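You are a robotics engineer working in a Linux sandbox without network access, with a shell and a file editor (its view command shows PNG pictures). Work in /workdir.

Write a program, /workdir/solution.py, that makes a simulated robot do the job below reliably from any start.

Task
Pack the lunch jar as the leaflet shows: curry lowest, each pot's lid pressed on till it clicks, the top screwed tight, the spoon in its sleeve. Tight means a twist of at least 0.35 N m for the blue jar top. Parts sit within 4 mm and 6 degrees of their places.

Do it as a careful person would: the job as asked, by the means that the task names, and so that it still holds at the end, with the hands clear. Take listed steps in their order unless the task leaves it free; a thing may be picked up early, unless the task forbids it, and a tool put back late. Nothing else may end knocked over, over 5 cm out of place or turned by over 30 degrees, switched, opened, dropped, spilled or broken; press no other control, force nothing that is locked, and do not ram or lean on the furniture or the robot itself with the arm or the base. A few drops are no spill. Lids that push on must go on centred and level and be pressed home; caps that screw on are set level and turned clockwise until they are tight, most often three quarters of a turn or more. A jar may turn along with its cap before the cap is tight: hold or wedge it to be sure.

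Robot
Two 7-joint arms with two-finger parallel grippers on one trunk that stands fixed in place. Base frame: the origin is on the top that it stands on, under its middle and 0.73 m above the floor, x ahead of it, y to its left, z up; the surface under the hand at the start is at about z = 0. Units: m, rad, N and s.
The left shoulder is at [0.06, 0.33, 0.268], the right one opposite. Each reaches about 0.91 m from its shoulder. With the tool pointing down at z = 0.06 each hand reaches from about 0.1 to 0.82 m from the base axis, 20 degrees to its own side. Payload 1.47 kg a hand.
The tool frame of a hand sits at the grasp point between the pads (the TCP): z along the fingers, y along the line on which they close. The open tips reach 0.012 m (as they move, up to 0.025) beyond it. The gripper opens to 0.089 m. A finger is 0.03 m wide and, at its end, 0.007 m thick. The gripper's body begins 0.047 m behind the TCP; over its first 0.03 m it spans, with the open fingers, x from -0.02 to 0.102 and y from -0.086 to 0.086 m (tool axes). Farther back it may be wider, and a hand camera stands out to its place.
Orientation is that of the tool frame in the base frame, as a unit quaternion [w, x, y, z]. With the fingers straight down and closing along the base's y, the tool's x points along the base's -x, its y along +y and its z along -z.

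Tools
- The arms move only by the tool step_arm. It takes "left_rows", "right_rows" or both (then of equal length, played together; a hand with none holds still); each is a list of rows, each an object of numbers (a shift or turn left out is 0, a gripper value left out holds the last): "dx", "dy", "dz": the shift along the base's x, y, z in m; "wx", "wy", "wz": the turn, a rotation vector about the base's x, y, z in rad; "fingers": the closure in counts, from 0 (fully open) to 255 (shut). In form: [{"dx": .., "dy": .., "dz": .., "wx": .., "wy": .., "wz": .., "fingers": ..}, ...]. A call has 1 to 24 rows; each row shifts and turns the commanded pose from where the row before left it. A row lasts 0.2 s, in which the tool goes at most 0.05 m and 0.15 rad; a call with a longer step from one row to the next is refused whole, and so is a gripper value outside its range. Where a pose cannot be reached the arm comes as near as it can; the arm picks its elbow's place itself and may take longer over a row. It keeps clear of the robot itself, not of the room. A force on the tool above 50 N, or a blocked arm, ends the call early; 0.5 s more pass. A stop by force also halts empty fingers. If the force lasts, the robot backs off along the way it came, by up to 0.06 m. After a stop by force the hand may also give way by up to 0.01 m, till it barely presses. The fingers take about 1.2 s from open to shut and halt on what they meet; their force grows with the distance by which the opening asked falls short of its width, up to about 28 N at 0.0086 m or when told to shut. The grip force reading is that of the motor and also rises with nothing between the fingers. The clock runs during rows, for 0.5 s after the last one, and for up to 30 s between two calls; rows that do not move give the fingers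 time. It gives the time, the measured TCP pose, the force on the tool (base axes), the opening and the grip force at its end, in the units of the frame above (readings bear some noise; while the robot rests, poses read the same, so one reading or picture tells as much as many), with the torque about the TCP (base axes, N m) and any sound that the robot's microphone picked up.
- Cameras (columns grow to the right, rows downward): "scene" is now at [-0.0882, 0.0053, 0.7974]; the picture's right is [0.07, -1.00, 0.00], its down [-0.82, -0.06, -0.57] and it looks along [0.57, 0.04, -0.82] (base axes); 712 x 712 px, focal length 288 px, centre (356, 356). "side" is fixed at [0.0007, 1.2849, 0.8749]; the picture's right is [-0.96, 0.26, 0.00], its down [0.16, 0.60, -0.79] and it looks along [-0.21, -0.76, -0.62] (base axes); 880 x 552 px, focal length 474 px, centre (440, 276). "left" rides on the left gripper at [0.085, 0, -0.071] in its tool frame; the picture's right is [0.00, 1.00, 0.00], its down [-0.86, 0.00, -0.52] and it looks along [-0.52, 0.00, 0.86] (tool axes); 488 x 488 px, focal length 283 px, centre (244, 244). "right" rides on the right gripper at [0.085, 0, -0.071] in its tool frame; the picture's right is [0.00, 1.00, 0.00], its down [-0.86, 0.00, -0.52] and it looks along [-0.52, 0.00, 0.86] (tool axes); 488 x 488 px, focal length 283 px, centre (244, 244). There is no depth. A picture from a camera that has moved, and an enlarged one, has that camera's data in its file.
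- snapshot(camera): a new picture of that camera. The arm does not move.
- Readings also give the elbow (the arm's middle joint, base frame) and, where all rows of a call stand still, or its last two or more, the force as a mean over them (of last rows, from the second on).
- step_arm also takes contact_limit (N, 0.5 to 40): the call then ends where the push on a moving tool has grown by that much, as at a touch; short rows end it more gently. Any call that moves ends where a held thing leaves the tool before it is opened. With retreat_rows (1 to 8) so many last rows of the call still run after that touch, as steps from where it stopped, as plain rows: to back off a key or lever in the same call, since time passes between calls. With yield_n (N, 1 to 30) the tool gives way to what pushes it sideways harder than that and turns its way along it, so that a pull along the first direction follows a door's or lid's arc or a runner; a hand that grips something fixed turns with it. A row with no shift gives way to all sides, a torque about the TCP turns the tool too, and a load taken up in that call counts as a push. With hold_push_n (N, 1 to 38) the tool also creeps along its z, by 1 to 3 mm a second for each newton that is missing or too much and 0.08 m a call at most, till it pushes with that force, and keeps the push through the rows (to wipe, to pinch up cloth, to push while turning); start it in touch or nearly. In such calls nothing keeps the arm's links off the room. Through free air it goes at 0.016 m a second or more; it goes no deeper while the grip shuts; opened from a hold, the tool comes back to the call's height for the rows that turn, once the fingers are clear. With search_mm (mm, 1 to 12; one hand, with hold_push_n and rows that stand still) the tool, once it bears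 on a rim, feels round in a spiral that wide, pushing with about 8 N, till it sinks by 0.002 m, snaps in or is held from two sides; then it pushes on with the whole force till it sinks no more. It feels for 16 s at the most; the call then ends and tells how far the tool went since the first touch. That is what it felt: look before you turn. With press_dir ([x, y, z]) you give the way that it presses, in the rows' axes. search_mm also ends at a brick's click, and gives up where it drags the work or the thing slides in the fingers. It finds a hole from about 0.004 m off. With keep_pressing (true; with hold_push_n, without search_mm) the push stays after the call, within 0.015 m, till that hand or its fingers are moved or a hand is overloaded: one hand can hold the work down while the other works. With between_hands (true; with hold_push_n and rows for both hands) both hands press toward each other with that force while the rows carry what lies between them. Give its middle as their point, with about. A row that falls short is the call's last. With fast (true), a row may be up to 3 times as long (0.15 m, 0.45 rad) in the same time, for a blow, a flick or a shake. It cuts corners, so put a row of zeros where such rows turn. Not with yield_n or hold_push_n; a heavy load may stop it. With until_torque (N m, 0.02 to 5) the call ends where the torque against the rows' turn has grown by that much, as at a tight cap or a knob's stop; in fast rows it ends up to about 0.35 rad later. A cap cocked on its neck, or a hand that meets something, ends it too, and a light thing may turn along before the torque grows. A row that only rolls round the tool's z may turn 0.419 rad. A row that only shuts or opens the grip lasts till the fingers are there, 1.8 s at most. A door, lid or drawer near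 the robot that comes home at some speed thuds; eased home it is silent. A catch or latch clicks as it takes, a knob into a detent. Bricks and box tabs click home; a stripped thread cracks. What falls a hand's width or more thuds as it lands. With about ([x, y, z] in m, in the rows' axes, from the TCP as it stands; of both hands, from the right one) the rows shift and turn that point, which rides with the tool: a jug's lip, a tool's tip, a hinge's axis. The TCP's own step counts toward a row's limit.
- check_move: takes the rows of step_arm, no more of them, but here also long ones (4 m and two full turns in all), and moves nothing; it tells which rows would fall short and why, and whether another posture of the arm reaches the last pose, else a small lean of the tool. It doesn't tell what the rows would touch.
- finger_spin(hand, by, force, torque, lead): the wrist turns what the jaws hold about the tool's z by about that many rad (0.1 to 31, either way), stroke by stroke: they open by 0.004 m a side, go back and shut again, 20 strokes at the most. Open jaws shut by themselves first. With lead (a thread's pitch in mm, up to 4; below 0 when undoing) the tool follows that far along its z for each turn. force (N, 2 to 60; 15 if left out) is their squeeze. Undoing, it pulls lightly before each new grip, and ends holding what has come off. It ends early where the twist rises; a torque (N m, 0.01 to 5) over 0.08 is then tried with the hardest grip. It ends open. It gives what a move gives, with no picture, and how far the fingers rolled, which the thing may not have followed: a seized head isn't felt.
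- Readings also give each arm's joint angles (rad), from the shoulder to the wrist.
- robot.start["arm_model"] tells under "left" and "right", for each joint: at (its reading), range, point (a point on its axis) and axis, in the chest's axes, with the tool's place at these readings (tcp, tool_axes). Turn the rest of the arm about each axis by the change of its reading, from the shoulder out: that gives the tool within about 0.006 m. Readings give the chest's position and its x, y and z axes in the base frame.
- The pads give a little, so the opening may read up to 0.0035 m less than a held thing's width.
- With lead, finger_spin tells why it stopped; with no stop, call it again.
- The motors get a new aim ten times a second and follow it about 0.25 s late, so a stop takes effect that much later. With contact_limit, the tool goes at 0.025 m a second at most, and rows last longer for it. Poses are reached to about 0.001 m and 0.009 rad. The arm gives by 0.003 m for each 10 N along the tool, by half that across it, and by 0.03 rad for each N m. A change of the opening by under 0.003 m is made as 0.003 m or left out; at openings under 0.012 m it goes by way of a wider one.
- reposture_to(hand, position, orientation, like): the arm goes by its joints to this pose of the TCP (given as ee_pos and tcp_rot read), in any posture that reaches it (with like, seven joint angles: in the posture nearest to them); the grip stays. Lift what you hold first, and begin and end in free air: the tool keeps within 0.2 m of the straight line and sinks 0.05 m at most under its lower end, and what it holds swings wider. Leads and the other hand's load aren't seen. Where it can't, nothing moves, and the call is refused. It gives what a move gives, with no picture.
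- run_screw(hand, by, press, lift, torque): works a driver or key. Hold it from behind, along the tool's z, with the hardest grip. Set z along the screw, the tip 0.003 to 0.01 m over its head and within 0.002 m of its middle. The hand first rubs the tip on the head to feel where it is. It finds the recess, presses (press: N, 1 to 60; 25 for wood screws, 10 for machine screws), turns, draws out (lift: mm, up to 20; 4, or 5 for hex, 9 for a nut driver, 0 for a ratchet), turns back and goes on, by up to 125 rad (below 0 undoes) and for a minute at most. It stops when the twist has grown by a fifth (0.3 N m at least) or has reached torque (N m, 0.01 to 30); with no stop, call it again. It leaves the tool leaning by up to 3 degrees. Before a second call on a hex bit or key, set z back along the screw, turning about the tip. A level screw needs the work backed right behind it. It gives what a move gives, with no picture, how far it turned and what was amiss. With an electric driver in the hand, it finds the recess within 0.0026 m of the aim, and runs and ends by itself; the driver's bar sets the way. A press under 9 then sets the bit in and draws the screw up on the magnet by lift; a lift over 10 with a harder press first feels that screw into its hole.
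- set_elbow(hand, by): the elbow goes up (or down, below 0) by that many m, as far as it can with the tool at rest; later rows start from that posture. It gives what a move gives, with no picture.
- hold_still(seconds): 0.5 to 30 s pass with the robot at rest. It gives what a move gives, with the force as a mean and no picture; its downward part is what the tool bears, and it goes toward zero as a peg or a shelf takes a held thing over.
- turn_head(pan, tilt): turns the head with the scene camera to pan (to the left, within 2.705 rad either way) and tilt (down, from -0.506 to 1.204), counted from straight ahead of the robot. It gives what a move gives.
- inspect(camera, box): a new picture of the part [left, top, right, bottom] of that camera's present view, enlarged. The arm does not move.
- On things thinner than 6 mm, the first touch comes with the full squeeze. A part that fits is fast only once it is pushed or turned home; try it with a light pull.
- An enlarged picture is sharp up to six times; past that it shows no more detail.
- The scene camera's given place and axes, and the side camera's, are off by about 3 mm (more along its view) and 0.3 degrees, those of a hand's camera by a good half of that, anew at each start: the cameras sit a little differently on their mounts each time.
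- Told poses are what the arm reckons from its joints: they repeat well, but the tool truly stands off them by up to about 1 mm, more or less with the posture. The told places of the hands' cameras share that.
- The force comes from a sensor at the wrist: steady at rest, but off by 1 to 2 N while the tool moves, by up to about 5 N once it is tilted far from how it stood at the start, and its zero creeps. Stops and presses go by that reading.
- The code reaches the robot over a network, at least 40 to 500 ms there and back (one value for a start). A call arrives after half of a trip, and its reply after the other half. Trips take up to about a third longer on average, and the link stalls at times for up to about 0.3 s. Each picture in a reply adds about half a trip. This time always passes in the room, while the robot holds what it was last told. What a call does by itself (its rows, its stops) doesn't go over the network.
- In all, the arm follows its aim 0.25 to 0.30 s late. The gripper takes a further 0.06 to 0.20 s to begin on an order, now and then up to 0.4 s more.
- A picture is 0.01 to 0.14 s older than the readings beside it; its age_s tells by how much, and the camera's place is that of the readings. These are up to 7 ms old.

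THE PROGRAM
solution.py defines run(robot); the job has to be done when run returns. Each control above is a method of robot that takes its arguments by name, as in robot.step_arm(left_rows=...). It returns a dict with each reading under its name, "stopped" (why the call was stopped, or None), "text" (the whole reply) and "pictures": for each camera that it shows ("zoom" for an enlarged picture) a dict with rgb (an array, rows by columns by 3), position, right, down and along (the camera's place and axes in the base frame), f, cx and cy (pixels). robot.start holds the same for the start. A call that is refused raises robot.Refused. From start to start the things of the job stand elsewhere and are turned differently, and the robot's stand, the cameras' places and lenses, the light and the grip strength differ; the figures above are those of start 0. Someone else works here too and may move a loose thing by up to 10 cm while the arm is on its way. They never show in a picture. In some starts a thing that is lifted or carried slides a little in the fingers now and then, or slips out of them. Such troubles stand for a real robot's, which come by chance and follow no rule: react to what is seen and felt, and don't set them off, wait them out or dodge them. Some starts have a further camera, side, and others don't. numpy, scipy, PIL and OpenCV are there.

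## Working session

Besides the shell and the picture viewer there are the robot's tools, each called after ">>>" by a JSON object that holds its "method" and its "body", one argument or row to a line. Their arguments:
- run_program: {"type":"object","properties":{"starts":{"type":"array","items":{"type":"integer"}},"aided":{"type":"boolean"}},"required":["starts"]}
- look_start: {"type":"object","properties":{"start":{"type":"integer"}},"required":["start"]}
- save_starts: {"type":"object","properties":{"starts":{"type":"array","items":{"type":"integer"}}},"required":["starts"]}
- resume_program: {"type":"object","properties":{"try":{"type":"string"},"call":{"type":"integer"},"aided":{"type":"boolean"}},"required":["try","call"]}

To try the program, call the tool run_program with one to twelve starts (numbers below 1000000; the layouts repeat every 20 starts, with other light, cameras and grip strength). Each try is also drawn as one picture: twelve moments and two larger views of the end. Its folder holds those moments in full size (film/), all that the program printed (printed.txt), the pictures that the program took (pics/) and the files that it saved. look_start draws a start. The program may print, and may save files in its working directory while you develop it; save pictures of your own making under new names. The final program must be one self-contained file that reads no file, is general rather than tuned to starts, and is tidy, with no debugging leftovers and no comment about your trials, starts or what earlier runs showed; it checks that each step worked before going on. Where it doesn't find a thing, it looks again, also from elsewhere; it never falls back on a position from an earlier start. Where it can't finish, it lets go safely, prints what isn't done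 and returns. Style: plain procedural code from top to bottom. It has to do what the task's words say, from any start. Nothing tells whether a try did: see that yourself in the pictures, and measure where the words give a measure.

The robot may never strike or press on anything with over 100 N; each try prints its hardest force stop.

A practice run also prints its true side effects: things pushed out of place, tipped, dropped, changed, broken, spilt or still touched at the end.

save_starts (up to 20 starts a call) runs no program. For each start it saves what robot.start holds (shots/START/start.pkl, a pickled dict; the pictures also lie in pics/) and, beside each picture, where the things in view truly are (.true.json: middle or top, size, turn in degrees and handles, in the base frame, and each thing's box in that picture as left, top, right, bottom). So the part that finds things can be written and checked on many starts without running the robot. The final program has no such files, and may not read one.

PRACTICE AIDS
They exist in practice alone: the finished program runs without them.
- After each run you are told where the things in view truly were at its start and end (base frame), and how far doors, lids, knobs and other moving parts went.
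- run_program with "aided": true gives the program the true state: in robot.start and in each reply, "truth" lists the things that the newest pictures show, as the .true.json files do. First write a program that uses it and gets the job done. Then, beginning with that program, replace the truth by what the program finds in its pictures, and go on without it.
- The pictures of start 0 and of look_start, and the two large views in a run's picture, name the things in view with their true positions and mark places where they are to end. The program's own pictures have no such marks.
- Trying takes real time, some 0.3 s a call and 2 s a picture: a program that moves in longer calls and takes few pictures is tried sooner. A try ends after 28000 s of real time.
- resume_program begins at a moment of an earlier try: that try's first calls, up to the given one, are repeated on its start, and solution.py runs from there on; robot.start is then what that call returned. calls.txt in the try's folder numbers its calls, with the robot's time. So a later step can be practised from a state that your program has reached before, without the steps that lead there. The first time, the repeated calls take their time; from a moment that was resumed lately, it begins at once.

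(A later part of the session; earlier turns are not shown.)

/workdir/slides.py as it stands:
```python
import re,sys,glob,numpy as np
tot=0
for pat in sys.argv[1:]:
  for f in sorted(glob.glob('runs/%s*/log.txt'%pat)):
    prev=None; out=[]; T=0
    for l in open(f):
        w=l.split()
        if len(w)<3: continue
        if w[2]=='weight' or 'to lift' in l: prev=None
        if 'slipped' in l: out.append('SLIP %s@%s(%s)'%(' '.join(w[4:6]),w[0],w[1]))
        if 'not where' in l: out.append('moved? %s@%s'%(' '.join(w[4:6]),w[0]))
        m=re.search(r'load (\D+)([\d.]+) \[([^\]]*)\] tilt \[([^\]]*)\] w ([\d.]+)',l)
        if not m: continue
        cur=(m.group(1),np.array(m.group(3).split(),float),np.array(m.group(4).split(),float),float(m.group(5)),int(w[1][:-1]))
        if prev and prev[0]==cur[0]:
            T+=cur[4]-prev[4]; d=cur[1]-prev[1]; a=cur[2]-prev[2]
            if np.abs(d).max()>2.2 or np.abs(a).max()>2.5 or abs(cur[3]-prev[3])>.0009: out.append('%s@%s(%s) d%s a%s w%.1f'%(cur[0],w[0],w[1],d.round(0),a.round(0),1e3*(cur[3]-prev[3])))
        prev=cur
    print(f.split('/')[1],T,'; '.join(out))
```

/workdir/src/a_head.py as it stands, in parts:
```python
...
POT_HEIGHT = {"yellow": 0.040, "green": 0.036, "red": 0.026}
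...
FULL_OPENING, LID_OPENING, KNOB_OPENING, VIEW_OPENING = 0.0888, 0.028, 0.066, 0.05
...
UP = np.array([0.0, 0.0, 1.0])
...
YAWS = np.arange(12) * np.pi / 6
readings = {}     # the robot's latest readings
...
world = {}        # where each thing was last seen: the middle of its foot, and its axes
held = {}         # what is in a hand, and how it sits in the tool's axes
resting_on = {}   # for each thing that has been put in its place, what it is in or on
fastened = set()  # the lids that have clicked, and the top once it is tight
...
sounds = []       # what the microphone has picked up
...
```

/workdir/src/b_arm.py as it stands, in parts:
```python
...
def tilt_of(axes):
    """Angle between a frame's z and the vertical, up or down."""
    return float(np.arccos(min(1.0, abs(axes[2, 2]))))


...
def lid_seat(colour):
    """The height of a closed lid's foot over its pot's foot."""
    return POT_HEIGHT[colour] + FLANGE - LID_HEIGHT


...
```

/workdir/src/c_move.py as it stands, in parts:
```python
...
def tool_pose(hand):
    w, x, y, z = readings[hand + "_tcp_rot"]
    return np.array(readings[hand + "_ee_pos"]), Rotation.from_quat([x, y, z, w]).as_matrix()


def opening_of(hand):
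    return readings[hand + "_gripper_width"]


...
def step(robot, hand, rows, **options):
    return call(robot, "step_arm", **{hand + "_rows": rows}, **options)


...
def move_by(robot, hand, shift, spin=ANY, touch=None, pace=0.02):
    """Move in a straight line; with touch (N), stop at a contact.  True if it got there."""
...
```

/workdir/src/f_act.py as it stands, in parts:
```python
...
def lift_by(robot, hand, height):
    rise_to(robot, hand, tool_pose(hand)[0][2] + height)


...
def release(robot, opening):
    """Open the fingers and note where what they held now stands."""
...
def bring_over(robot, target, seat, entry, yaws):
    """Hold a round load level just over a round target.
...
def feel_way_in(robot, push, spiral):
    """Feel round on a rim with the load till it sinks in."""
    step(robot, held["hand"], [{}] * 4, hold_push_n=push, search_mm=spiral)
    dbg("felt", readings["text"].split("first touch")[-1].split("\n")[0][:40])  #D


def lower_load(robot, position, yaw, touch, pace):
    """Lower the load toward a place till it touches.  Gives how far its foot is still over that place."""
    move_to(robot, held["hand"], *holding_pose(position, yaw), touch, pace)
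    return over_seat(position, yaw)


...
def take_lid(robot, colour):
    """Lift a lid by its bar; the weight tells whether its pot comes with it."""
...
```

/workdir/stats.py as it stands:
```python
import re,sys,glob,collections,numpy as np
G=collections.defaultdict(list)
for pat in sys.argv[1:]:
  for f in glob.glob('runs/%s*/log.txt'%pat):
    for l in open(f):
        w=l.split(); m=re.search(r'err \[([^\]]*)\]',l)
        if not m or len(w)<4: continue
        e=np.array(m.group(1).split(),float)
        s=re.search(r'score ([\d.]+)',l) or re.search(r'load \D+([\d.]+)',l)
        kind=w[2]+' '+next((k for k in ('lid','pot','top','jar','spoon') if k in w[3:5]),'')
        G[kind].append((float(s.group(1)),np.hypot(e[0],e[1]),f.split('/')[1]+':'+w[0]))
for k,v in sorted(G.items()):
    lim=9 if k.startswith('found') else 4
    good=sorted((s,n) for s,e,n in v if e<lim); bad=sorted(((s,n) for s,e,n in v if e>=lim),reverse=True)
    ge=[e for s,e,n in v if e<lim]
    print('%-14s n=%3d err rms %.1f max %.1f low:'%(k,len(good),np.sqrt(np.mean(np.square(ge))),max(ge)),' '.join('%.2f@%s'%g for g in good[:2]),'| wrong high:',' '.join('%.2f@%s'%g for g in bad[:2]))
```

```bash
cd /workdir && python stats.py 034; python slides.py 034; grep -E "mouth|touched|felt|sheathed|top short|TROUBLE" runs/034_*/log.txt | cut -c1-200 | sed 's/runs.034_//'
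```

```text
found jar      n=  9 err rms 3.6 max 5.3 low: 0.66@034_start117:5 0.68@034_start106:5 | wrong high: 
found lid      n= 27 err rms 4.4 max 7.5 low: 0.92@034_start116:5 0.93@034_start117:5 | wrong high: 
found pot      n= 28 err rms 4.4 max 8.2 low: 0.43@034_start105:5 0.53@034_start116:5 | wrong high: 
found top      n=  9 err rms 4.7 max 7.9 low: 0.95@034_start108:5 0.97@034_start106:5 | wrong high: 
load lid       n=145 err rms 0.9 max 2.0 low: 0.63@034_start108:137 0.64@034_start107:144 | wrong high: 
load top       n= 24 err rms 0.7 max 1.2 low: 0.91@034_start108:193 0.91@034_start117:198 | wrong high: 
measure jar    n= 56 err rms 0.8 max 1.8 low: 0.55@034_start105:199 0.55@034_start117:198 | wrong high: 
measure lid    n=153 err rms 0.9 max 1.8 low: 0.49@034_start107:26 0.52@034_start119:135 | wrong high: 0.02@034_start118:28
measure pot    n= 49 err rms 0.9 max 1.7 low: 0.38@034_start108:143 0.44@034_start107:91 | wrong high: 
measure top    n= 48 err rms 0.5 max 1.1 low: 0.87@034_start116:255 0.88@034_start108:250 | wrong high: 
mouth          n=  7 err rms 2.0 max 2.9 low: 0.33@034_start106:261 0.37@034_start119:253 | wrong high: 0.40@034_start117:261
sheathed       n=  8 err rms 1.2 max 1.8 low: 0.59@034_start117:272 0.63@034_start119:263 | wrong high: 
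sleeve         n= 24 err rms 0.8 max 1.5 low: 0.43@034_start116:12 0.47@034_start117:21 | wrong high: 
spoon          n=  8 err rms 0.8 max 1.4 low: 0.34@034_start118:259 0.36@034_start105:251 | wrong high: 
034_start105 72 yellow lid @38(67s) d[-0.  1.  4.] a[-1.  0.] w0.0; red lid @146(252s) d[-1. -0.  6.] a[2. 0.] w0.0
034_start106 74 
034_start107 88 
034_start108 64 red lid @143(222s) d[0. 0. 3.] a[-0.  0.] w0.0
034_start116 73 
034_start117 75 
034_start118 64 moved? yellow lid@28
034_start119 92 
start105/log.txt:43 80s felt : [-0.0006, -0.0003, -0.0063]
start105/log.txt:97 179s felt : [-0.0003, -0.0032, -0.0001]
start105/log.txt:151 266s felt : [-0.0004, -0.0005, -0.0063]
start105/log.txt:201 342s top short 0.0013 [ 0.3153 -0.0503  0.1736]
start105/log.txt:263 456s mouth [ 0.3133 -0.047   0.012 ] yaw -93.3 tilt 0.0 score 0.39 [-0.3 -1.6  0. ] | err [-2. -0. -0.] true yaw -93 tilt 0
start105/log.txt:265 462s touched -0.0001
start105/log.txt:266 470s felt : [0.0011, -0.0011, -0.0312]
start105/log.txt:274 481s sheathed [ 0.3117 -0.1097  0.024 ] yaw -93.3 tilt 2.4 score 0.89 | err [ 0.7 -1.  -0.1] true yaw -93 tilt 1
start106/log.txt:195 314s top short 0.0043 [ 0.3108 -0.0585  0.1758]
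start106/log.txt:196 332s felt : [0.0002, -0.0008, 0.0]
start106/log.txt:196 332s top short 0.0014 [ 0.311  -0.0596  0.1729]
start106/log.txt:261 456s mouth [ 0.3154 -0.0557  0.012 ] yaw -93.0 tilt 0.0 score 0.33 [-0.2  2.9  0. ] | err [ 2.9  0.3 -0. ] true yaw -94 tilt 0
start106/log.txt:263 462s touched 0.0009
start106/log.txt:264 470s felt : [0.0003, -0.0002, -0.0298]
start106/log.txt:272 481s sheathed [ 0.3097 -0.1192  0.024 ] yaw -93.0 tilt 3.2 score 0.71 | err [ 1.2  0.2 -0.2] true yaw -94 tilt 1
start107/log.txt:195 397s top short 0.0018 [ 0.3153 -0.05    0.1743]
start107/log.txt:255 530s mouth [ 0.3187 -0.0491  0.012 ] yaw -92.2 tilt 0.0 score 0.41 [-0.2  2.8  0. ] | err [ 2.5 -0.1 -0. ] true yaw -92 tilt 0
start107/log.txt:257 537s touched -0.0
start107/log.txt:258 545s felt : [-0.0007, -0.0004, -0.0315]
start107/log.txt:266 558s sheathed [ 0.313  -0.1114  0.024 ] yaw -92.2 tilt 0.3 score 0.80 | err [-0.6 -1.4 -0. ] true yaw -92 tilt 0
start108/log.txt:195 300s top short 0.0022 [ 0.3152 -0.0001  0.1733]
start108/log.txt:253 409s mouth [0.3138 0.002  0.012 ] yaw -91.0 tilt 0.0 score 0.51 [-0.2 -1.1  0. ] | err [-1.4  0.  -0. ] true yaw -92 tilt 0
start108/log.txt:255 415s touched -0.0002
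start108/log.txt:256 425s felt : [0.0015, -0.0013, -0.0316]
start108/log.txt:263 433s sheathed [ 0.314  -0.0603  0.024 ] yaw -91.0 tilt 0.2 score 0.71 | err [-0.1 -1.  -0. ] true yaw -89 tilt 1
start116/log.txt:91 164s felt : [-0.0004, 0.0004, -0.0063]
start116/log.txt:194 340s top short 0.0015 [0.315  0.05   0.1728]
start116/log.txt:258 470s mouth [0.3139 0.0547 0.012 ] yaw -94.5 tilt 0.0 score 0.43 [-0.3 -1.3  0. ] | err [-0.7  0.7  0. ] true yaw -95 tilt 0
start116/log.txt:260 476s touched -0.0008
start116/log.txt:261 484s felt : [-0.001, -0.0012, -0.0321]
start116/log.txt:269 496s sheathed [ 0.3096 -0.0048  0.024 ] yaw -94.5 tilt 1.5 score 0.75 | err [0.3 0.6 0. ] true yaw -95 tilt 2
start117/log.txt:96 189s felt : [0.0028, -0.0003, 0.0]
start117/log.txt:150 303s felt : [0.0011, -0.0009, 0.0002]
start117/log.txt:200 382s top short 0.002 [0.263  0.0422 0.1729]
start117/log.txt:261 503s mouth [0.2681 0.0435 0.012 ] yaw -89.6 tilt 0.0 score 0.40 [-0.1  4.5  0. ] | err [ 4.3 -0.5 -0. ] true yaw -88 tilt 0
start117/log.txt:263 509s touched 0.0013
start117/log.txt:264 520s felt : [-0.0031, -0.0011, -0.0322]
start117/log.txt:272 532s sheathed [ 0.2642 -0.0191  0.024 ] yaw -89.6 tilt 1.3 score 0.59 | err [-1.7 -0.6 -0. ] true yaw -93 tilt 0
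start118/log.txt:28 46s TROUBLE the yellow lid is not where it was
start118/log.txt:53 89s felt : [0.0019, -0.0004, -0.0064]
start118/log.txt:212 327s top short 0.0013 [ 0.2644 -0.0498  0.1737]
start118/log.txt:271 433s mouth [ 0.2651 -0.0494  0.012 ] yaw -90.2 tilt 0.0 score 0.48 [-0. -1.  0.] | err [-1.1 -0.3 -0. ] true yaw -91 tilt 0
start118/log.txt:281 451s sheathed [ 0.2659 -0.1088  0.024 ] yaw -90.2 tilt 1.8 score 0.65 | err [ 0.1 -0.8 -0. ] true yaw -93 tilt 1
start119/log.txt:199 380s top short 0.002 [ 0.3151 -0.0496  0.174 ]
start119/log.txt:253 499s mouth [ 0.3188 -0.0494  0.012 ] yaw -85.6 tilt 0.0 score 0.37 [-0.4  2.5  0. ] | err [ 2.3  0.6 -0. ] true yaw -86 tilt 0
start119/log.txt:255 506s touched 0.001
start119/log.txt:256 519s felt : [-0.0035, -0.0023, -0.0309]
start119/log.txt:263 530s sheathed [ 0.3203 -0.1103  0.024 ] yaw -85.6 tilt 1.1 score 0.63 | err [0.8 0.5 0. ] true yaw -86 tilt 1
```

```bash
cd /workdir && ls runs/029_start103/ && cut -c1-170 runs/029_start103/log.txt | grep -vE "load|measure" | sed -n 1,120p
```

```text
calls.txt
film
film.png
log.txt
pics
pics.pkl
printed.txt
solution.py
5 6s found top [ 0.4146 -0.0946  0.012 ] yaw 0.0 tilt 0.0 score 1.13 | err [ 1.6  1.4 -0.5] true yaw -90 tilt 0
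5 6s found jar [0.3142 0.0499 0.012 ] yaw 0.0 tilt 0.0 score 0.74 | err [1.2 0.9 0. ] true yaw -90 tilt 0
5 6s found green lid [0.4405 0.3613 0.012 ] yaw 42.1 tilt 0.8 score 0.96 | err [-2.4  0.3 -0. ] true yaw -137 tilt 0
5 6s found red lid [ 0.2374 -0.2617  0.012 ] yaw 41.0 tilt 1.4 score 1.02 | err [ 1.5  0.3 -0. ] true yaw -139 tilt 0
5 6s found yellow lid [0.2643 0.3157 0.012 ] yaw 56.1 tilt 0.0 score 1.03 | err [-1.7 -0.3  0. ] true yaw -124 tilt 0
5 6s found green pot [0.4468 0.0781 0.012 ] yaw 0.0 tilt 0.0 score 0.47 | err [-1.2  1.1  0. ] true yaw -123 tilt 0
5 6s found red pot [ 0.2835 -0.0952  0.012 ] yaw 0.0 tilt 0.0 score 0.82 | err [0.5 0.8 0. ] true yaw -90 tilt 0
5 6s found yellow pot [0.282 0.174 0.012] yaw 0.0 tilt 0.0 score 0.75 | err [-1.  0.  0.] true yaw -90 tilt 0
5 6s plan over the jar right 0.4 [ 0.98 -0.03  0.    2.11 -0.    1.06 -1.64] tilt 0
6 12s REFUSED reposture_to it found no way there; nothing moved
12 21s calibrate right [313.9  48.9  -1.3  -0.8   3.9] res 0.19
12 21s sleeve [0.3139 0.0489 0.012 ] yaw -90.2 tilt 0.0 score 0.54 | err [ 0.9 -0.1 -0. ] true yaw -90 tilt 0
12 21s plan over the jar left 0.4 [ 0.84 -0.29  0.    2.38  0.    1.06 -1.78] tilt 0
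21 35s calibrate left [313.1  48.6   0.6  -1.4  -2.1] res 0.16
21 35s sleeve [0.3131 0.0486 0.012 ] yaw -90.2 tilt 0.0 score 0.62 | err [ 0.1 -0.4 -0. ] true yaw -90 tilt 0
21 35s plan to lift the yellow lid left 2.8 [-0.57 -0.76  1.    3.11  0.97  0.78  0.45] tilt 0
31 51s weight 0.35
32 51s plan to place the yellow lid left 1.0 [ 0.61 -0.39  0.    2.94 -0.    0.59  2.18] tilt 0
39 65s    step_arm ['stopped in row 12 (left hand): the force on the tool changed by as much as was a'] [0.2836, 0.175, 0.08] [-0.1, -0.1, -0.2] 0.014
39 65s lid short 0.0082
40 69s    step_arm ['stopped in row 4 (left hand): it sank and bears again, or is held from two sides'] [0.2827, 0.1752, 0.0734] [0.0, 0.1, 0.8] 0.014
40 69s lid short 0.0016 : [-0.0013, 0.0006, -0.0062]
41 70s    step_arm ['heard: snap'] [0.2827, 0.1751, 0.0734] [0.1, -0.1, 0.2] 0.0281
42 71s plan to press the yellow lid left 0.6 [ 0.61 -0.37  0.    2.92 -0.    0.59  2.18] tilt 0
51 84s plan to lift the yellow pot left 0.6 [ 0.61 -0.39  0.    2.93  0.    0.6   2.18] tilt 0
62 99s weight 3.11
63 99s plan to place the yellow lid left 0.3 [ 0.84 -0.04  0.    2.56 -0.    0.62  2.41] tilt 0
72 117s pot short 0.0005 [0.313  0.0472 0.0835]
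75 120s plan to lift the green lid left 0.6 [-0.08  0.09  0.    2.57  0.    0.48  0.65] tilt 0
85 135s weight 0.52
86 135s plan to place the green lid left 0.4 [ 0.58  0.23  0.    2.27 -0.02  0.64  1.12] tilt 1
93 150s    step_arm ['stopped in row 16 (left hand): the force on the tool changed by as much as was a'] [0.4477, 0.0766, 0.0688] [0.0, -0.3, 0.6] 0.014
93 150s lid short 0.0013
94 151s    step_arm ['heard: snap'] [0.4477, 0.0766, 0.0688] [-0.1, -0.2, 0.2] 0.0281
95 152s plan to press the green lid left 0.6 [0.58 0.24 0.   2.26 0.01 0.65 1.09] tilt 0
104 165s    step_arm ['stopped in row 2 (left hand): the held thing left the tool; the commanded pose i'] [0.4442, 0.0782, 0.0916] [0.1, 0.1, 0.0] 0.0281
105 166s plan to lift the green pot left 0.3 [0.58 0.23 0.   2.26 0.   0.65 1.1 ] tilt 0
116 180s weight 2.63
117 180s plan to place the green lid left 0.3 [ 0.85 -0.13  0.    2.53 -0.    0.74 -0.73] tilt 0
125 196s    step_arm ['stopped in row 7 (left hand): the force on the tool changed by as much as was as'] [0.3133, 0.0488, 0.1239] [0.0, -0.4, -2.3] 0.014
125 196s pot short 0.005 [0.3133 0.0488 0.1239]
128 199s plan to lift the red lid left 2.8 [ 1.12  0.73  0.2   1.57 -0.17  0.86  2.1 ] tilt 0
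138 216s weight 0.5
139 216s plan to place the red lid left 0.9 [ 1.08  0.3   0.    2.2   0.01  0.64 -0.49] tilt 0
146 232s    step_arm ['stopped in row 11 (left hand): the force on the tool changed by as much as was a'] [0.2839, -0.0969, 0.0659] [-0.4, -0.2, 0.6] 0.014
146 232s lid short 0.0085
147 236s    step_arm ['stopped in row 4 (left hand): it sank and bears again, or is held from two sides'] [0.2836, -0.0973, 0.0589] [-0.3, 0.1, 0.9] 0.014
147 236s lid short 0.0015 : [-0.0005, -0.0002, -0.0067]
148 237s    step_arm ['heard: snap'] [0.2836, -0.0973, 0.0589] [-0.2, -0.2, 0.2] 0.0281
149 238s plan to press the red lid left 0.5 [ 1.09  0.31  0.    2.19 -0.    0.65 -0.48] tilt 0
156 248s    step_arm ['stopped in row 12 (left hand): the force on the tool changed by as much as was a'] [0.2841, -0.0975, 0.0563] [0.1, -0.5, 0.9] 0.0281
158 252s    step_arm ['stopped in row 2 (left hand): the held thing left the tool; the commanded pose i'] [0.2817, -0.094, 0.0774] [-0.2, -0.1, 0.0] 0.0284
159 253s plan to lift the red pot left 0.5 [ 1.09  0.3   0.    2.19  0.    0.65 -0.48] tilt 0
170 267s weight 1.97
171 267s plan to place the red lid left 0.2 [ 0.83 -0.2   0.    2.49  0.01  0.84 -0.75] tilt 0
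179 281s    step_arm ['stopped in row 5 (left hand): the force on the tool changed by as much as was as'] [0.3124, 0.0486, 0.1548] [0.0, -0.2, -1.8] 0.014
179 281s pot short 0.0064 [0.3124 0.0486 0.1548]
182 283s plan to lift the top right 0.5 [ 0.59  0.12  0.    2.4  -0.    0.62  1.11] tilt 0
193 300s plan to place the top right 0.1 [ 0.99  0.02  0.    2.19 -0.02  0.93  1.01] tilt 1
201 314s    step_arm ['stopped in row 8 (right hand): the force on the tool changed by as much as was a'] [0.3136, 0.0486, 0.1732] [-1.8, -1.8, -2.8] 0.0476
201 314s top short 0.0015 [0.3136 0.0486 0.1732]
203 317s plan to turn the top right 0.1 [ 0.98  0.02  0.    2.19 -0.    0.93  0.98] tilt 0
212 336s stroke [0.3139 0.0488 0.1709] [-0.06, 0.04, 0.09] [-1.7, -2.8, 6.0] 206 [ 0.89  0.02  0.09  2.19 -0.    0.93  1.8 ]
217 349s stroke [0.3138 0.049  0.1684] [-0.06, 0.07, 0.09] [-1.4, -2.6, 6.0] 206 [ 0.8   0.03  0.18  2.19 -0.01  0.92  1.81]
222 362s stroke [0.3138 0.0492 0.1666] [-0.09, 0.09, 0.08] [-0.8, -0.2, 5.2] 206 [ 0.73  0.03  0.26  2.19 -0.01  0.92  1.81]
227 372s    step_arm ['stopped in row 8 (right hand): the torque grew by the amount asked; the commande'] [0.3137, 0.0495, 0.166] [0.2, 0.5, 0.1] 0.0476
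227 372s stroke [0.3137 0.0495 0.166 ] [0.0, 0.08, -0.19] [0.2, 0.5, 0.1] 56 [ 0.65  0.03  0.33  2.19 -0.01  0.92 -0.8 ]
232 381s twist [0.3136 0.0495 0.1656] 0.15 [-3.0, -5.5, 11.8]
233 382s twist [0.3136 0.0496 0.1655] 0.17 [-3.2, -3.4, 13.0]
234 384s twist [0.3136 0.0498 0.1654] 0.17 [-3.4, -4.1, 13.2]
235 385s twist [0.3137 0.0499 0.1654] 0.17 [-4.0, -5.1, 15.1]
236 386s twist [0.3138 0.0501 0.1652] 0.18 [-4.5, -5.9, 16.7]
237 388s twist [0.314  0.0503 0.1652] 0.18 [-4.6, -6.7, 18.8]
238 389s twist [0.3141 0.0505 0.1651] 0.25 [-4.7, -6.8, 19.0]
239 391s twist [0.314  0.0508 0.1651] 0.34 [-5.3, -6.0, 21.7]
240 392s twist [0.3141 0.0509 0.165 ] 0.41 [-3.6, -6.2, 23.3]
241 394s twist [0.3142 0.0511 0.165 ] 0.51 [-3.7, -6.7, 23.4]
242 395s twist [0.3143 0.0513 0.1649] 0.56 [-5.0, -8.5, 27.4]
245 398s plan to lift the spoon right 0.5 [ 0.28 -0.17  0.    2.56 -0.    0.76  1.85] tilt 0
246 399s plan over the jar right 0.6 [ 0.98 -0.02  0.    2.1  -0.    1.06  2.56] tilt 0
249 405s sleeve [0.3145 0.0509 0.012 ] yaw -91.5 tilt 0.0 score 0.65 | err [ 0.3 -0.1 -0. ] true yaw -92 tilt 0
252 408s spoon [ 0.4139 -0.2163  0.012 ] yaw -89.5 tilt 0.0 score 0.47 | err [ 0.9 -0.3  0. ] true yaw -90 tilt 0
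254 410s spoon [ 0.4138 -0.2165  0.012 ] yaw -89.5 tilt 0.0 score 0.44 | err [ 0.8 -0.5  0. ] true yaw -90 tilt 0
259 416s plan to place the spoon right 0.3 [ 0.89 -0.09  0.    2.43 -0.01  0.81  2.49] tilt 1
264 424s sleeve [0.3141 0.051  0.012 ] yaw -91.5 tilt 0.0 score 0.67 | err [-0.1 -0.  -0. ] true yaw -92 tilt 0
266 430s spoon short 0.0443
267 434s    step_arm ['stopped in row 15 (right hand): the force on the tool changed by as much as was '] [0.3123, -0.02, 0.1359] [-0.1, -0.1, 0.4] 0.0335
267 434s spoon short 0.0002
```

```bash
cd /workdir && grep -h "pot short" runs/029_*/log.txt runs/034_*/log.txt | awk '{printf "%s ", $5; if (NR%3==0) print ""}'; sed -n '/^63 /,/^75 /p;/^117 /,/^128 /p;/^171 /,/^182 /p' runs/029_start103/log.txt | cut -c1-190
```

```text
0.0004 0.0044 0.0038 
0.0005 0.005 0.0064 
-0.0003 0.0025 0.0028 
-0.0002 0.0029 0.0033 
0.0 0.0043 0.004 
0.001 0.0026 0.0038 
-0.0005 0.0033 0.0035 
0.0002 0.0032 0.0037 
0.0001 0.0039 0.0036 
-0.0005 0.0024 0.0029 
0.0003 0.003 0.003 
0.0006 0.0034 0.0031 
-0.0002 0.004 0.0034 
0.0003 0.0029 0.0038 
-0.0001 0.003 0.0027 
-0.0001 0.0034 0.0031 
63 99s load yellow lid 0.98 [ 0.2  0.4 30.6] tilt [0.1 0. ] w 0.014 | err [ 0.8 -1.6  0.4] true yaw -90 tilt 0
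63 99s plan to place the yellow lid left 0.3 [ 0.84 -0.04  0.    2.56 -0.    0.62  2.41] tilt 0
66 103s load yellow lid 0.87 [-0.2  0.5 31. ] tilt [0.3 0.1] w 0.014 | err [ 0.7 -1.8 -0. ] true yaw -90 tilt 0
66 103s measure jar [0.3129 0.0478 0.012 ] yaw 0.0 tilt 0.0 score 0.89 moved [-0.3 -0.9  0. ] | err [-0.1 -1.2  0. ] true yaw -90 tilt 0
69 107s load yellow lid 0.85 [ 0.7  0.2 30.2] tilt [-0.1 -0.1] w 0.014 | err [-0.2 -1.1  0.8] true yaw -90 tilt 0
69 107s measure jar [0.3132 0.0485 0.012 ] yaw 0.0 tilt 0.0 score 0.79 moved [0.4 0.8 0. ] | err [ 0.2 -0.5  0. ] true yaw -90 tilt 0
72 117s pot short 0.0005 [0.313  0.0472 0.0835]
75 120s measure yellow lid [0.3125 0.0451 0.0491] yaw -90.9 tilt 5.0 score 0.65 moved [-0.5 -2.8 -0.9] | err [-0.2 -3.4 -1.9] true yaw -91 tilt 0
117 180s load green lid 0.93 [-0.4  0.5 30.5] tilt [ 0.2 -0.4] w 0.014 | err [-0.4 -1.4  0. ] true yaw -150 tilt 0
117 180s plan to place the green lid left 0.3 [ 0.85 -0.13  0.    2.53 -0.    0.74 -0.73] tilt 0
120 186s load green lid 0.80 [ 0.3  0.1 31. ] tilt [ 0.1 -0. ] w 0.014 | err [ 0.3  0.  -0.2] true yaw 90 tilt 0
120 186s measure jar [0.3131 0.0484 0.012 ] yaw 0.0 tilt 0.0 score 0.93 moved [0.4 2.8 0. ] | err [ 0.1 -0.6  0. ] true yaw -90 tilt 0
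123 190s load green lid 0.79 [ 0.4 -0.2 30.9] tilt [-0.1 -0. ] w 0.014 | err [-0.2 -0.4  0.7] true yaw 90 tilt 0
123 190s measure jar [0.3132 0.0488 0.012 ] yaw 0.0 tilt 0.0 score 0.61 moved [0.1 0.4 0. ] | err [ 0.2 -0.2  0. ] true yaw -90 tilt 0
125 196s    step_arm ['stopped in row 7 (left hand): the force on the tool changed by as much as was as'] [0.3133, 0.0488, 0.1239] [0.0, -0.4, -2.3] 0.014
125 196s pot short 0.005 [0.3133 0.0488 0.1239]
128 199s measure green lid [0.3137 0.0486 0.0924] yaw 90.0 tilt 1.2 score 1.01 moved [0.2 0.3 2.4] | err [ 0.7  0.5 -0.6] true yaw 90 tilt 0
171 267s load red lid 0.77 [-0.1 -0.5 30.5] tilt [0.4 0.2] w 0.014 | err [ 0.4 -0.1 -0.4] true yaw 91 tilt 0
171 267s plan to place the red lid left 0.2 [ 0.83 -0.2   0.    2.49  0.01  0.84 -0.75] tilt 0
174 272s load red lid 0.84 [ 0.2 -0.3 30.3] tilt [ 0.1 -0.3] w 0.014 | err [0.5 0.  0.1] true yaw 90 tilt 0
174 272s measure jar [0.3133 0.0484 0.012 ] yaw 0.0 tilt 0.0 score 0.97 moved [-0.1 -0.6  0. ] | err [ 0.3 -0.6  0. ] true yaw -90 tilt 0
177 277s load red lid 0.78 [-0.1 -0.5 30.4] tilt [ 0.3 -0.1] w 0.014 | err [0.2 0.7 0.1] true yaw 90 tilt 0
177 277s measure jar [0.3134 0.0489 0.012 ] yaw 0.0 tilt 0.0 score 0.70 moved [0.1 0.5 0. ] | err [ 0.4 -0.1  0. ] true yaw -90 tilt 0
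179 281s    step_arm ['stopped in row 5 (left hand): the force on the tool changed by as much as was as'] [0.3124, 0.0486, 0.1548] [0.0, -0.2, -1.8] 0.014
179 281s pot short 0.0064 [0.3124 0.0486 0.1548]
182 283s measure red lid [0.3131 0.0484 0.1238] yaw 89.9 tilt 0.6 score 1.08 moved [ 0.  -0.3  3.8] | err [ 0.1  0.3 -0.2] true yaw 90 tilt 0
```

View /workdir/runs/029_start103/film.png

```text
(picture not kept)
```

```bash
cd /workdir && for r in runs/029_* runs/034_*; do echo "$r: $(grep -E "snap|lid short|pot short|plan to press" $r/log.txt | sed -E 's/^[0-9]+ [0-9]+s +//; s/plan to press.*/P/; s/step_arm .*heard: snap.*\] \[([^]]*), ([0-9.]+)\] \[.*/SNAP\2/; s/lid short ([-0-9.]+).*/l\1/; s/pot short ([-0-9.]+).*/pot\1 |/' | tr '\n' ' ')"; done
```

```text
runs/029_start101: l0.0016 P SNAP0.0695 pot0.0004 | l0.0084 l0.0017 SNAP0.068 P pot0.0044 | l0.0019 P SNAP0.0553 pot0.0038 | 
runs/029_start103: l0.0082 l0.0016 SNAP0.0734 P pot0.0005 | l0.0013 SNAP0.0688 P pot0.005 | l0.0085 l0.0015 SNAP0.0589 P pot0.0064 | 
runs/029_start104: l0.0027 P SNAP0.0676 pot-0.0003 | l0.0015 P SNAP0.064 pot0.0025 | l0.0017 P SNAP0.0524 pot0.0028 | 
runs/029_start109: l0.0022 P SNAP0.0684 pot-0.0002 | l0.0016 P SNAP0.0644 pot0.0029 | l0.0011 P SNAP0.0543 pot0.0033 | 
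runs/029_start110: l0.0089 l0.0016 SNAP0.0721 P pot0.0 | l0.0086 l0.0017 P SNAP0.0637 pot0.0043 | l0.0093 l0.002 P SNAP0.0541 pot0.004 | 
runs/029_start111: l0.0022 P SNAP0.0695 pot0.001 | l0.0025 P P P SNAP0.0655 pot0.0026 | l0.0092 l0.0015 SNAP0.059 P pot0.0038 | 
runs/029_start113: l0.0018 P SNAP0.0677 pot-0.0005 | l0.0015 P SNAP0.0646 pot0.0033 | l0.0013 P SNAP0.0539 pot0.0035 | 
runs/029_start115: l0.0088 l0.0022 P SNAP0.0687 pot0.0002 | l0.0013 P SNAP0.064 pot0.0032 | l0.0014 P SNAP0.0544 pot0.0037 | 
runs/034_start105: l0.0075 P SNAP0.0684 pot0.0001 | l0.0093 SNAP0.0687 P pot0.0039 | l0.0083 P SNAP0.0543 pot0.0036 | 
runs/034_start106: l0.002 P SNAP0.0679 pot-0.0005 | l0.0015 P SNAP0.0643 pot0.0024 | l0.0018 P SNAP0.0549 pot0.0029 | 
runs/034_start107: l0.0023 P SNAP0.0685 pot0.0003 | l0.002 P SNAP0.0646 pot0.003 | l0.0016 P SNAP0.0551 pot0.003 | 
runs/034_start108: l0.0022 P SNAP0.0686 pot0.0006 | l0.0017 P SNAP0.0642 pot0.0034 | l0.0018 P SNAP0.0535 pot0.0031 | 
runs/034_start116: l0.0017 P SNAP0.0682 pot-0.0002 | l0.0086 SNAP0.0679 P pot0.004 | l0.0016 P SNAP0.0538 pot0.0034 | 
runs/034_start117: l0.002 P SNAP0.0687 pot0.0003 | l0.0083 P SNAP0.0635 pot0.0029 | l0.0086 P SNAP0.0563 pot0.0038 | 
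runs/034_start118: l0.0079 P SNAP0.0677 pot-0.0001 | l0.0019 P SNAP0.0643 pot0.003 | l0.0018 P SNAP0.0536 pot0.0027 | 
runs/034_start119: l0.0015 P SNAP0.0687 pot-0.0001 | l0.0018 P SNAP0.065 pot0.0034 | l0.0015 P SNAP0.0546 pot0.0031 | 
```

```bash
cd /workdir && cat probe.py ed.py rp.py lg.sh; sed -n 36,52p runs/029_start103/calls.txt | cut -c1-220
```

```text
"""probe.py RUN N body.py : solution.py = all parts + program state as of the last picture up to call N + body (defines probe(robot))"""
import sys, pickle, base64, glob, numpy as np
run, n, body = sys.argv[1], int(sys.argv[2]), sys.argv[3]
last = None
with open('/workdir/runs/%s/pics.pkl' % run, 'rb') as f:
    while True:
        try: r = pickle.load(f)
        except EOFError: break
        if r['n'] <= n: last = r
start = pickle.load(open('/workdir/shots/0/start.pkl', 'rb'))
def plain(x):
    if isinstance(x, np.ndarray): return {'__a': x.tolist()}
    if isinstance(x, dict): return {k: plain(v) for k, v in x.items()}
    if isinstance(x, (set, list, tuple)): return [plain(v) for v in x]
    if isinstance(x, np.generic): return x.item()
    return x
state = plain({k: last[k] for k in ('world', 'arms', 'held', 'resting_on', 'fastened')})
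model = plain({k: start[k] for k in ('arm_model', 'chest position')})
src = ''.join(open(f).read() for f in sorted(glob.glob('/workdir/src/[a-g]_*.py')) + ['/workdir/src/z_debug.py'])
src += '''

STATE = %r
MODEL = %r
def unplain(x):
    if isinstance(x, dict): return np.array(x['__a']) if '__a' in x else {k: unplain(v) for k, v in x.items()}
    return x
def run(robot):
    begin(robot); s = unplain(STATE); NCALL[0] = %d
    readings.update(robot.start); load_arms(MODEL)
    world.update(s['world']); held.update(s['held']); resting_on.update(s['resting_on']); fastened.update(s['fastened']); lost.clear()
    for h in HANDS: arms[h].update({'lens error': s['arms'][h]['lens'], 'calibrated': True})
    probe(robot)
''' % (state, model, n) + open(body).read()
open('/workdir/solution.py', 'w').write(src)
print('state from picture', last['n'])
def sub(fn, old, new, count=1):
    s=open(fn).read()
    assert s.count(old)>=1, (fn, old)
    assert count!=1 or s.count(old)==1, (fn, old, s.count(old))
    open(fn,'w').write(s.replace(old,new))
def between(fn, first, last, new):
    """replace from the start of first up to (not including) last"""
    s=open(fn).read(); i=s.index(first); j=s.index(last,i+1) if last else len(s)
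    open(fn,'w').write(s[:i]+new+s[j:])
A,B,C,D,E,F,G=['/workdir/src/'+f for f in ('a_head.py','b_arm.py','c_move.py','d_see.py','e_look.py','f_act.py','g_run.py')]
"""replay helpers"""
import pickle, numpy as np, time, sys, cv2, glob, json
from PIL import Image
src=''.join(open('/workdir/src/'+f).read() for f in ('a_head.py','b_arm.py','c_move.py','d_see.py','e_look.py','f_act.py','g_run.py','z_debug.py'))
exec(src)
np.set_printoptions(precision=4,suppress=True,linewidth=170)
def dbg(*a): print(*a)
def recs(run):
    out=[]
    with open('/workdir/runs/%s/pics.pkl'%run,'rb') as f:
        while True:
            try: out.append(pickle.load(f))
            except EOFError: return out
def restore(r):
    readings.clear(); readings.update(r['readings']); world.clear(); world.update({k:dict(v) for k,v in r['world'].items()})
    if not arms: load_arms(pickle.load(open('/workdir/shots/0/start.pkl','rb')))
    for h in HANDS:
        arms[h]['lens error']=r['arms'][h]['lens']
    held.clear(); held.update(r.get('held',{})); resting_on.clear(); resting_on.update(r.get('resting_on',{})); fastened.clear(); fastened.update(r.get('fastened',()))
    TRUTH.clear()
    for t in r['readings'].get('truth') or []:
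        if 'size' in t: TRUTH[t['name']]=t
    return hand_view(r['camera'],r['pic'],0.8 if r['pic']['f']<330 else 1.0) if r['camera']!='scene' else prepare(r['pic'],1.0)
def draw(view,items,zoom=3,pad=25,size=None,shade=True):
    P=[]
    for edges,pose in items:
        pts=edges[:,0]@pose['axes'].T+pose['position']; sh=((view['position']-pts)*(edges[:,2]@pose['axes'].T)).sum(-1)>=0
        P.append(project(view,pts[sh]))
    P=np.concatenate(P); c=(P.min(0)+P.max(0))/2; h=(P.max(0)-P.min(0)).max()/2+pad
    size=size or int(2*h*zoom); z=size/(2*h)
    M=np.array([[z,0,-(c[0]-h)*z+0.5*z-0.5],[0,z,-(c[1]-h)*z+0.5*z-0.5]])
    rgb=view['rgb'].copy()
    if shade: rgb[view['seen']<0.5]=rgb[view['seen']<0.5]*0.75+[0,40,40]
    im=cv2.warpAffine(rgb.clip(0,255).astype('u1'),M,(size,size),flags=cv2.INTER_CUBIC)
    for p in P:
        q=((p-c+h)*z-0.5)*16; cv2.circle(im,(int(q[0]),int(q[1])),22,(255,0,255),-1,cv2.LINE_AA,4)
    return im
def sheet(fn,ims,cols=4):
    sz=ims[0].shape[0]; sw=ims[0].shape[1]; rows=(len(ims)+cols-1)//cols; W=Image.new('RGB',(cols*sw,rows*sz))
    for k,i in enumerate(ims): W.paste(Image.fromarray(i),((k%cols)*sw,(k//cols)*sz))
    W.save(fn)
#!/bin/bash
# lg.sh RUN FROM TO : log lines of calls FROM..TO
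awk -v a=${2:-0} -v b=${3:-9999} '$1>=a && $1<=b' /workdir/runs/$1/log.txt | sed 's/the force on the tool changed by as much as was[a-z ]*/touch/; s/ (left hand)//; s/ (right hand)//; s/  */ /g' | cut -c1-${W:-170}
36 57.8 s step_arm
37 61.5 s step_arm
38 61.6 s snapshot
39 65.3 s step_arm
40 69.0 s step_arm
41 70.2 s step_arm
42 71.2 s step_arm
43 72.5 s step_arm
44 73.3 s reposture_to
45 74.2 s step_arm
46 74.2 s snapshot
47 77.2 s step_arm
48 77.3 s snapshot
49 80.5 s step_arm
50 83.3 s step_arm
51 84.5 s step_arm
52 86.0 s step_arm
```

```bash
cd /workdir && cat > pb1.py <<'EOF'
def show(tag, hand='left'):
    p, a = tool_pose(hand)
    print(tag, p.round(4), 'tilt %.1f' % np.degrees(tilt_of(a)), readings[hand + '_wrist_force'], readings[hand+'_torque'], readings.get('heard'), sounds[-1], opening_of(hand))
def probe(robot):
    hand = 'left'
    show('start')
    MODE = 'A'
    if MODE == 'A':
        step(robot, hand, [{}] * 8, hold_push_n=3, yield_n=1); show('push3')
        step(robot, hand, [{}] * 8, hold_push_n=4, yield_n=1); show('push4')
    if MODE == 'B':
        feel_way_in(robot, 3, 3); show('felt')
        step(robot, hand, [{}] * 8, hold_push_n=15); show('push15')
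    release(robot, LID_OPENING); show('released')
    if MODE == 'C':
        move_by(robot, hand, -UP * 0.012, touch=3, pace=0.002); show('touch')
    step(robot, hand, [{}] * 8, hold_push_n=20, yield_n=1); show('pressed')
EOF
python probe.py 029_start103 39 pb1.py
```

```text
state from picture 38
```

>>> {"method": "resume_program", "body": {
  "try": "029_start103",
  "call": 39,
  "aided": true
}}

```text
start 103: the program crashed; ended at 64 s after 0 calls; force stops 0; side effects: jar curry lid is still touched; picture: runs/035_start103/film.png
truly, at the start (base frame, m): lunch jar middle [0.313, 0.042, 0.064], turned -90.0 degrees; yellow curry pot middle [0.283, 0.174, 0.032], turned -90.0 degrees; green rice pot middle [0.448, 0.077, 0.03], turned -123.0 degrees; red relish pot middle [0.283, -0.096, 0.025], turned -90.0 degrees; lunch spoon middle [0.413, -0.215, 0.076], turned -90.0 degrees; yellow pot lid middle [0.266, 0.316, 0.019], turned -124.0 degrees; green pot lid middle [0.443, 0.361, 0.019], turned -137.0 degrees; red pot lid middle [0.236, -0.262, 0.019], turned -139.0 degrees; blue jar top middle [0.413, -0.096, 0.039], turned -90.0 degrees; lunch jar leaflet middle [0.627, 0.27, 0.133], turned -90.0 degrees; beech board middle [0.348, 0.049, 0.021], turned -90.0 degrees; hand mill leaflet middle [0.627, -0.17, 0.133], turned -90.0 degrees
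truly, at the end (base frame, m): lunch jar middle [0.313, 0.042, 0.064], turned -90.0 degrees; yellow curry pot middle [0.283, 0.174, 0.032], turned -90.0 degrees; green rice pot middle [0.448, 0.077, 0.03], turned -123.0 degrees; red relish pot middle [0.283, -0.096, 0.025], turned -90.0 degrees; lunch spoon middle [0.413, -0.215, 0.076], turned -90.0 degrees; yellow pot lid middle [0.283, 0.174, 0.05], turned -90.0 degrees; green pot lid middle [0.443, 0.361, 0.019], turned -137.0 degrees; red pot lid middle [0.236, -0.262, 0.019], turned -139.0 degrees; blue jar top middle [0.413, -0.096, 0.039], turned -90.0 degrees; beech board middle [0.348, 0.049, 0.021], turned -90.0 degrees; lunch jar leaflet middle [0.627, 0.27, 0.133], turned -90.0 degrees
Traceback (most recent call last):
  File "solution.py", line 1370, in run
    probe(robot)
    ~~~~~^^^^^^^
  File "solution.py", line 1376, in probe
    show('start')
    ~~~~^^^^^^^^^
  File "solution.py", line 1373, in show
    print(tag, p.round(4), 'tilt %.1f' % np.degrees(tilt_of(a)), readings[hand + '_wrist_force'], readings[hand+'_torque'], readings.get('heard'), sounds[-1], opening_of(hand))
                                                                                                                                                   ~~~~~~^^^^
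IndexError: list index out of range
```

```bash
cd /workdir && sed -i "s/readings.get('heard'), sounds\[-1\], /sounds[-1:], /" pb1.py && python probe.py 029_start103 39 pb1.py
```

```text
state from picture 38
```

>>> {"method": "resume_program", "body": {
  "try": "029_start103",
  "call": 39,
  "aided": true
}}

```text
start 103: the program ran to its end; ended at 73 s after 4 calls; force stops 0; side effects: jar curry lid is still touched; picture: runs/036_start103/film.png
truly, at the start (base frame, m): lunch jar middle [0.313, 0.042, 0.064], turned -90.0 degrees; yellow curry pot middle [0.283, 0.174, 0.032], turned -90.0 degrees; green rice pot middle [0.448, 0.077, 0.03], turned -123.0 degrees; red relish pot middle [0.283, -0.096, 0.025], turned -90.0 degrees; lunch spoon middle [0.413, -0.215, 0.076], turned -90.0 degrees; yellow pot lid middle [0.266, 0.316, 0.019], turned -124.0 degrees; green pot lid middle [0.443, 0.361, 0.019], turned -137.0 degrees; red pot lid middle [0.236, -0.262, 0.019], turned -139.0 degrees; blue jar top middle [0.413, -0.096, 0.039], turned -90.0 degrees; lunch jar leaflet middle [0.627, 0.27, 0.133], turned -90.0 degrees; beech board middle [0.348, 0.049, 0.021], turned -90.0 degrees; hand mill leaflet middle [0.627, -0.17, 0.133], turned -90.0 degrees
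truly, at the end (base frame, m): lunch jar middle [0.313, 0.042, 0.064], turned -90.0 degrees; yellow curry pot middle [0.283, 0.174, 0.032], turned -90.0 degrees; green rice pot middle [0.448, 0.077, 0.03], turned -123.0 degrees; red relish pot middle [0.283, -0.096, 0.025], turned -90.0 degrees; lunch spoon middle [0.413, -0.215, 0.076], turned -90.0 degrees; yellow pot lid middle [0.283, 0.174, 0.05], turned -90.0 degrees; green pot lid middle [0.443, 0.361, 0.019], turned -137.0 degrees; red pot lid middle [0.236, -0.262, 0.019], turned -139.0 degrees; blue jar top middle [0.413, -0.096, 0.039], turned -90.0 degrees; beech board middle [0.348, 0.049, 0.021], turned -90.0 degrees; lunch jar leaflet middle [0.627, 0.27, 0.133], turned -90.0 degrees
start [0.2832 0.1746 0.0736] tilt 0.3 [-0.2, 0.0, 0.6] [0.03, 0.03, -0.01] [] 0.014
push3 [0.2829 0.1751 0.0734] tilt 0.2 [-0.3, 0.1, 3.2] [0.08, 0.08, 0.0] ['None'] 0.014
push4 [0.2827 0.1747 0.0735] tilt 0.3 [0.6, 0.0, 3.0] [0.07, 0.08, -0.01] ['None'] 0.014
released [0.2825 0.1749 0.0713] tilt 0.3 [0.0, -0.1, 0.2] [0.01, 0.0, 0.01] ['snap'] 0.0281
pressed [0.2843 0.1742 0.0696] tilt 0.1 [-0.3, 2.2, 22.8] [0.05, 0.06, -0.01] ['None'] 0.026
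```

```bash
cd /workdir && cat > pb1.py <<'EOF'
def show(tag, hand):
    p, a = tool_pose(hand)
    print(tag, p[2].round(4), readings[hand + '_wrist_force'][2], sounds[-1:] if 'None' not in sounds[-1] else '', end=' | ')
def trial(robot, hand):
    feel_way_in(robot, 3, 3); show('felt', hand)
    step(robot, hand, [{}] * 8, hold_push_n=6); show('push6', hand)
    move_by(robot, hand, UP * 0.002, pace=0.002); show('eased', hand)
    release(robot, LID_OPENING); show('released', hand)
    move_by(robot, hand, -UP * 0.012, touch=3, pace=0.002); show('touch', hand)
    step(robot, hand, [{}] * 8, hold_push_n=20, yield_n=1); show('pressed', hand)
    print()
    lift_by(robot, hand, 0.04)
def probe(robot):
    trial(robot, 'left')
    resting_on['yellow lid'] = 'yellow pot'; fastened.add('yellow lid')
    for colour in ('green', 'red'):
        take_lid(robot, colour)
        pot = colour + ' pot'
        yaw = bring_over(robot, pot, lid_seat(colour), POT_HEIGHT[colour], [(yaw, 0) for yaw in YAWS])
        seat = world[pot]["position"] + UP * lid_seat(colour)
        lower_load(robot, seat - UP * 0.003, yaw, 2, 0.0015)
        trial(robot, held['hand'])
        resting_on[colour + ' lid'] = pot
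EOF
python probe.py 029_start103 39 pb1.py
```

```text
state from picture 38
```

>>> {"method": "resume_program", "body": {
  "try": "029_start103",
  "call": 39
}}

```text
start 103: the program ran to its end; ended at 198 s after 60 calls; force stops 0; side effects: none; picture: runs/037_start103/film.png
truly, at the start (base frame, m): lunch jar middle [0.313, 0.042, 0.064], turned -90.0 degrees; yellow curry pot middle [0.283, 0.174, 0.032], turned -90.0 degrees; green rice pot middle [0.448, 0.077, 0.03], turned -123.0 degrees; red relish pot middle [0.283, -0.096, 0.025], turned -90.0 degrees; lunch spoon middle [0.413, -0.215, 0.076], turned -90.0 degrees; yellow pot lid middle [0.266, 0.316, 0.019], turned -124.0 degrees; green pot lid middle [0.443, 0.361, 0.019], turned -137.0 degrees; red pot lid middle [0.236, -0.262, 0.019], turned -139.0 degrees; blue jar top middle [0.413, -0.096, 0.039], turned -90.0 degrees; lunch jar leaflet middle [0.627, 0.27, 0.133], turned -90.0 degrees; beech board middle [0.348, 0.049, 0.021], turned -90.0 degrees; hand mill leaflet middle [0.627, -0.17, 0.133], turned -90.0 degrees
truly, at the end (base frame, m): lunch jar middle [0.313, 0.042, 0.064], turned -90.0 degrees; yellow curry pot middle [0.286, 0.173, 0.032], turned -92.0 degrees; green rice pot middle [0.453, 0.076, 0.03], turned -128.0 degrees; red relish pot middle [0.285, -0.098, 0.025], turned -90.0 degrees; lunch spoon middle [0.413, -0.215, 0.076], turned -90.0 degrees; yellow pot lid middle [0.286, 0.173, 0.049], turned -90.0 degrees; green pot lid middle [0.452, 0.076, 0.046], turned -150.0 degrees; red pot lid middle [0.285, -0.098, 0.036], turned 90.0 degrees; blue jar top middle [0.413, -0.096, 0.039], turned -90.0 degrees; beech board middle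 [0.348, 0.049, 0.021], turned -90.0 degrees; hand mill leaflet middle [0.627, -0.17, 0.133], turned -90.0 degrees
felt 0.0736 1.0  | push6 0.0733 6.1  | eased 0.0736 0.7  | released 0.0735 0.3  | touch 0.0705 0.9  | pressed 0.068 18.0 ['snap'] | 
felt 0.0686 2.3  | push6 0.0685 6.9  | eased 0.0686 2.7  | released 0.0674 0.1 ['snap'] | touch 0.0661 0.8  | pressed 0.0657 20.9  | 
felt 0.058 0.9  | push6 0.0579 6.3  | eased 0.0581 2.4  | released 0.0569 0.2 ['snap'] | touch 0.0561 0.6  | pressed 0.0556 17.5  |
```

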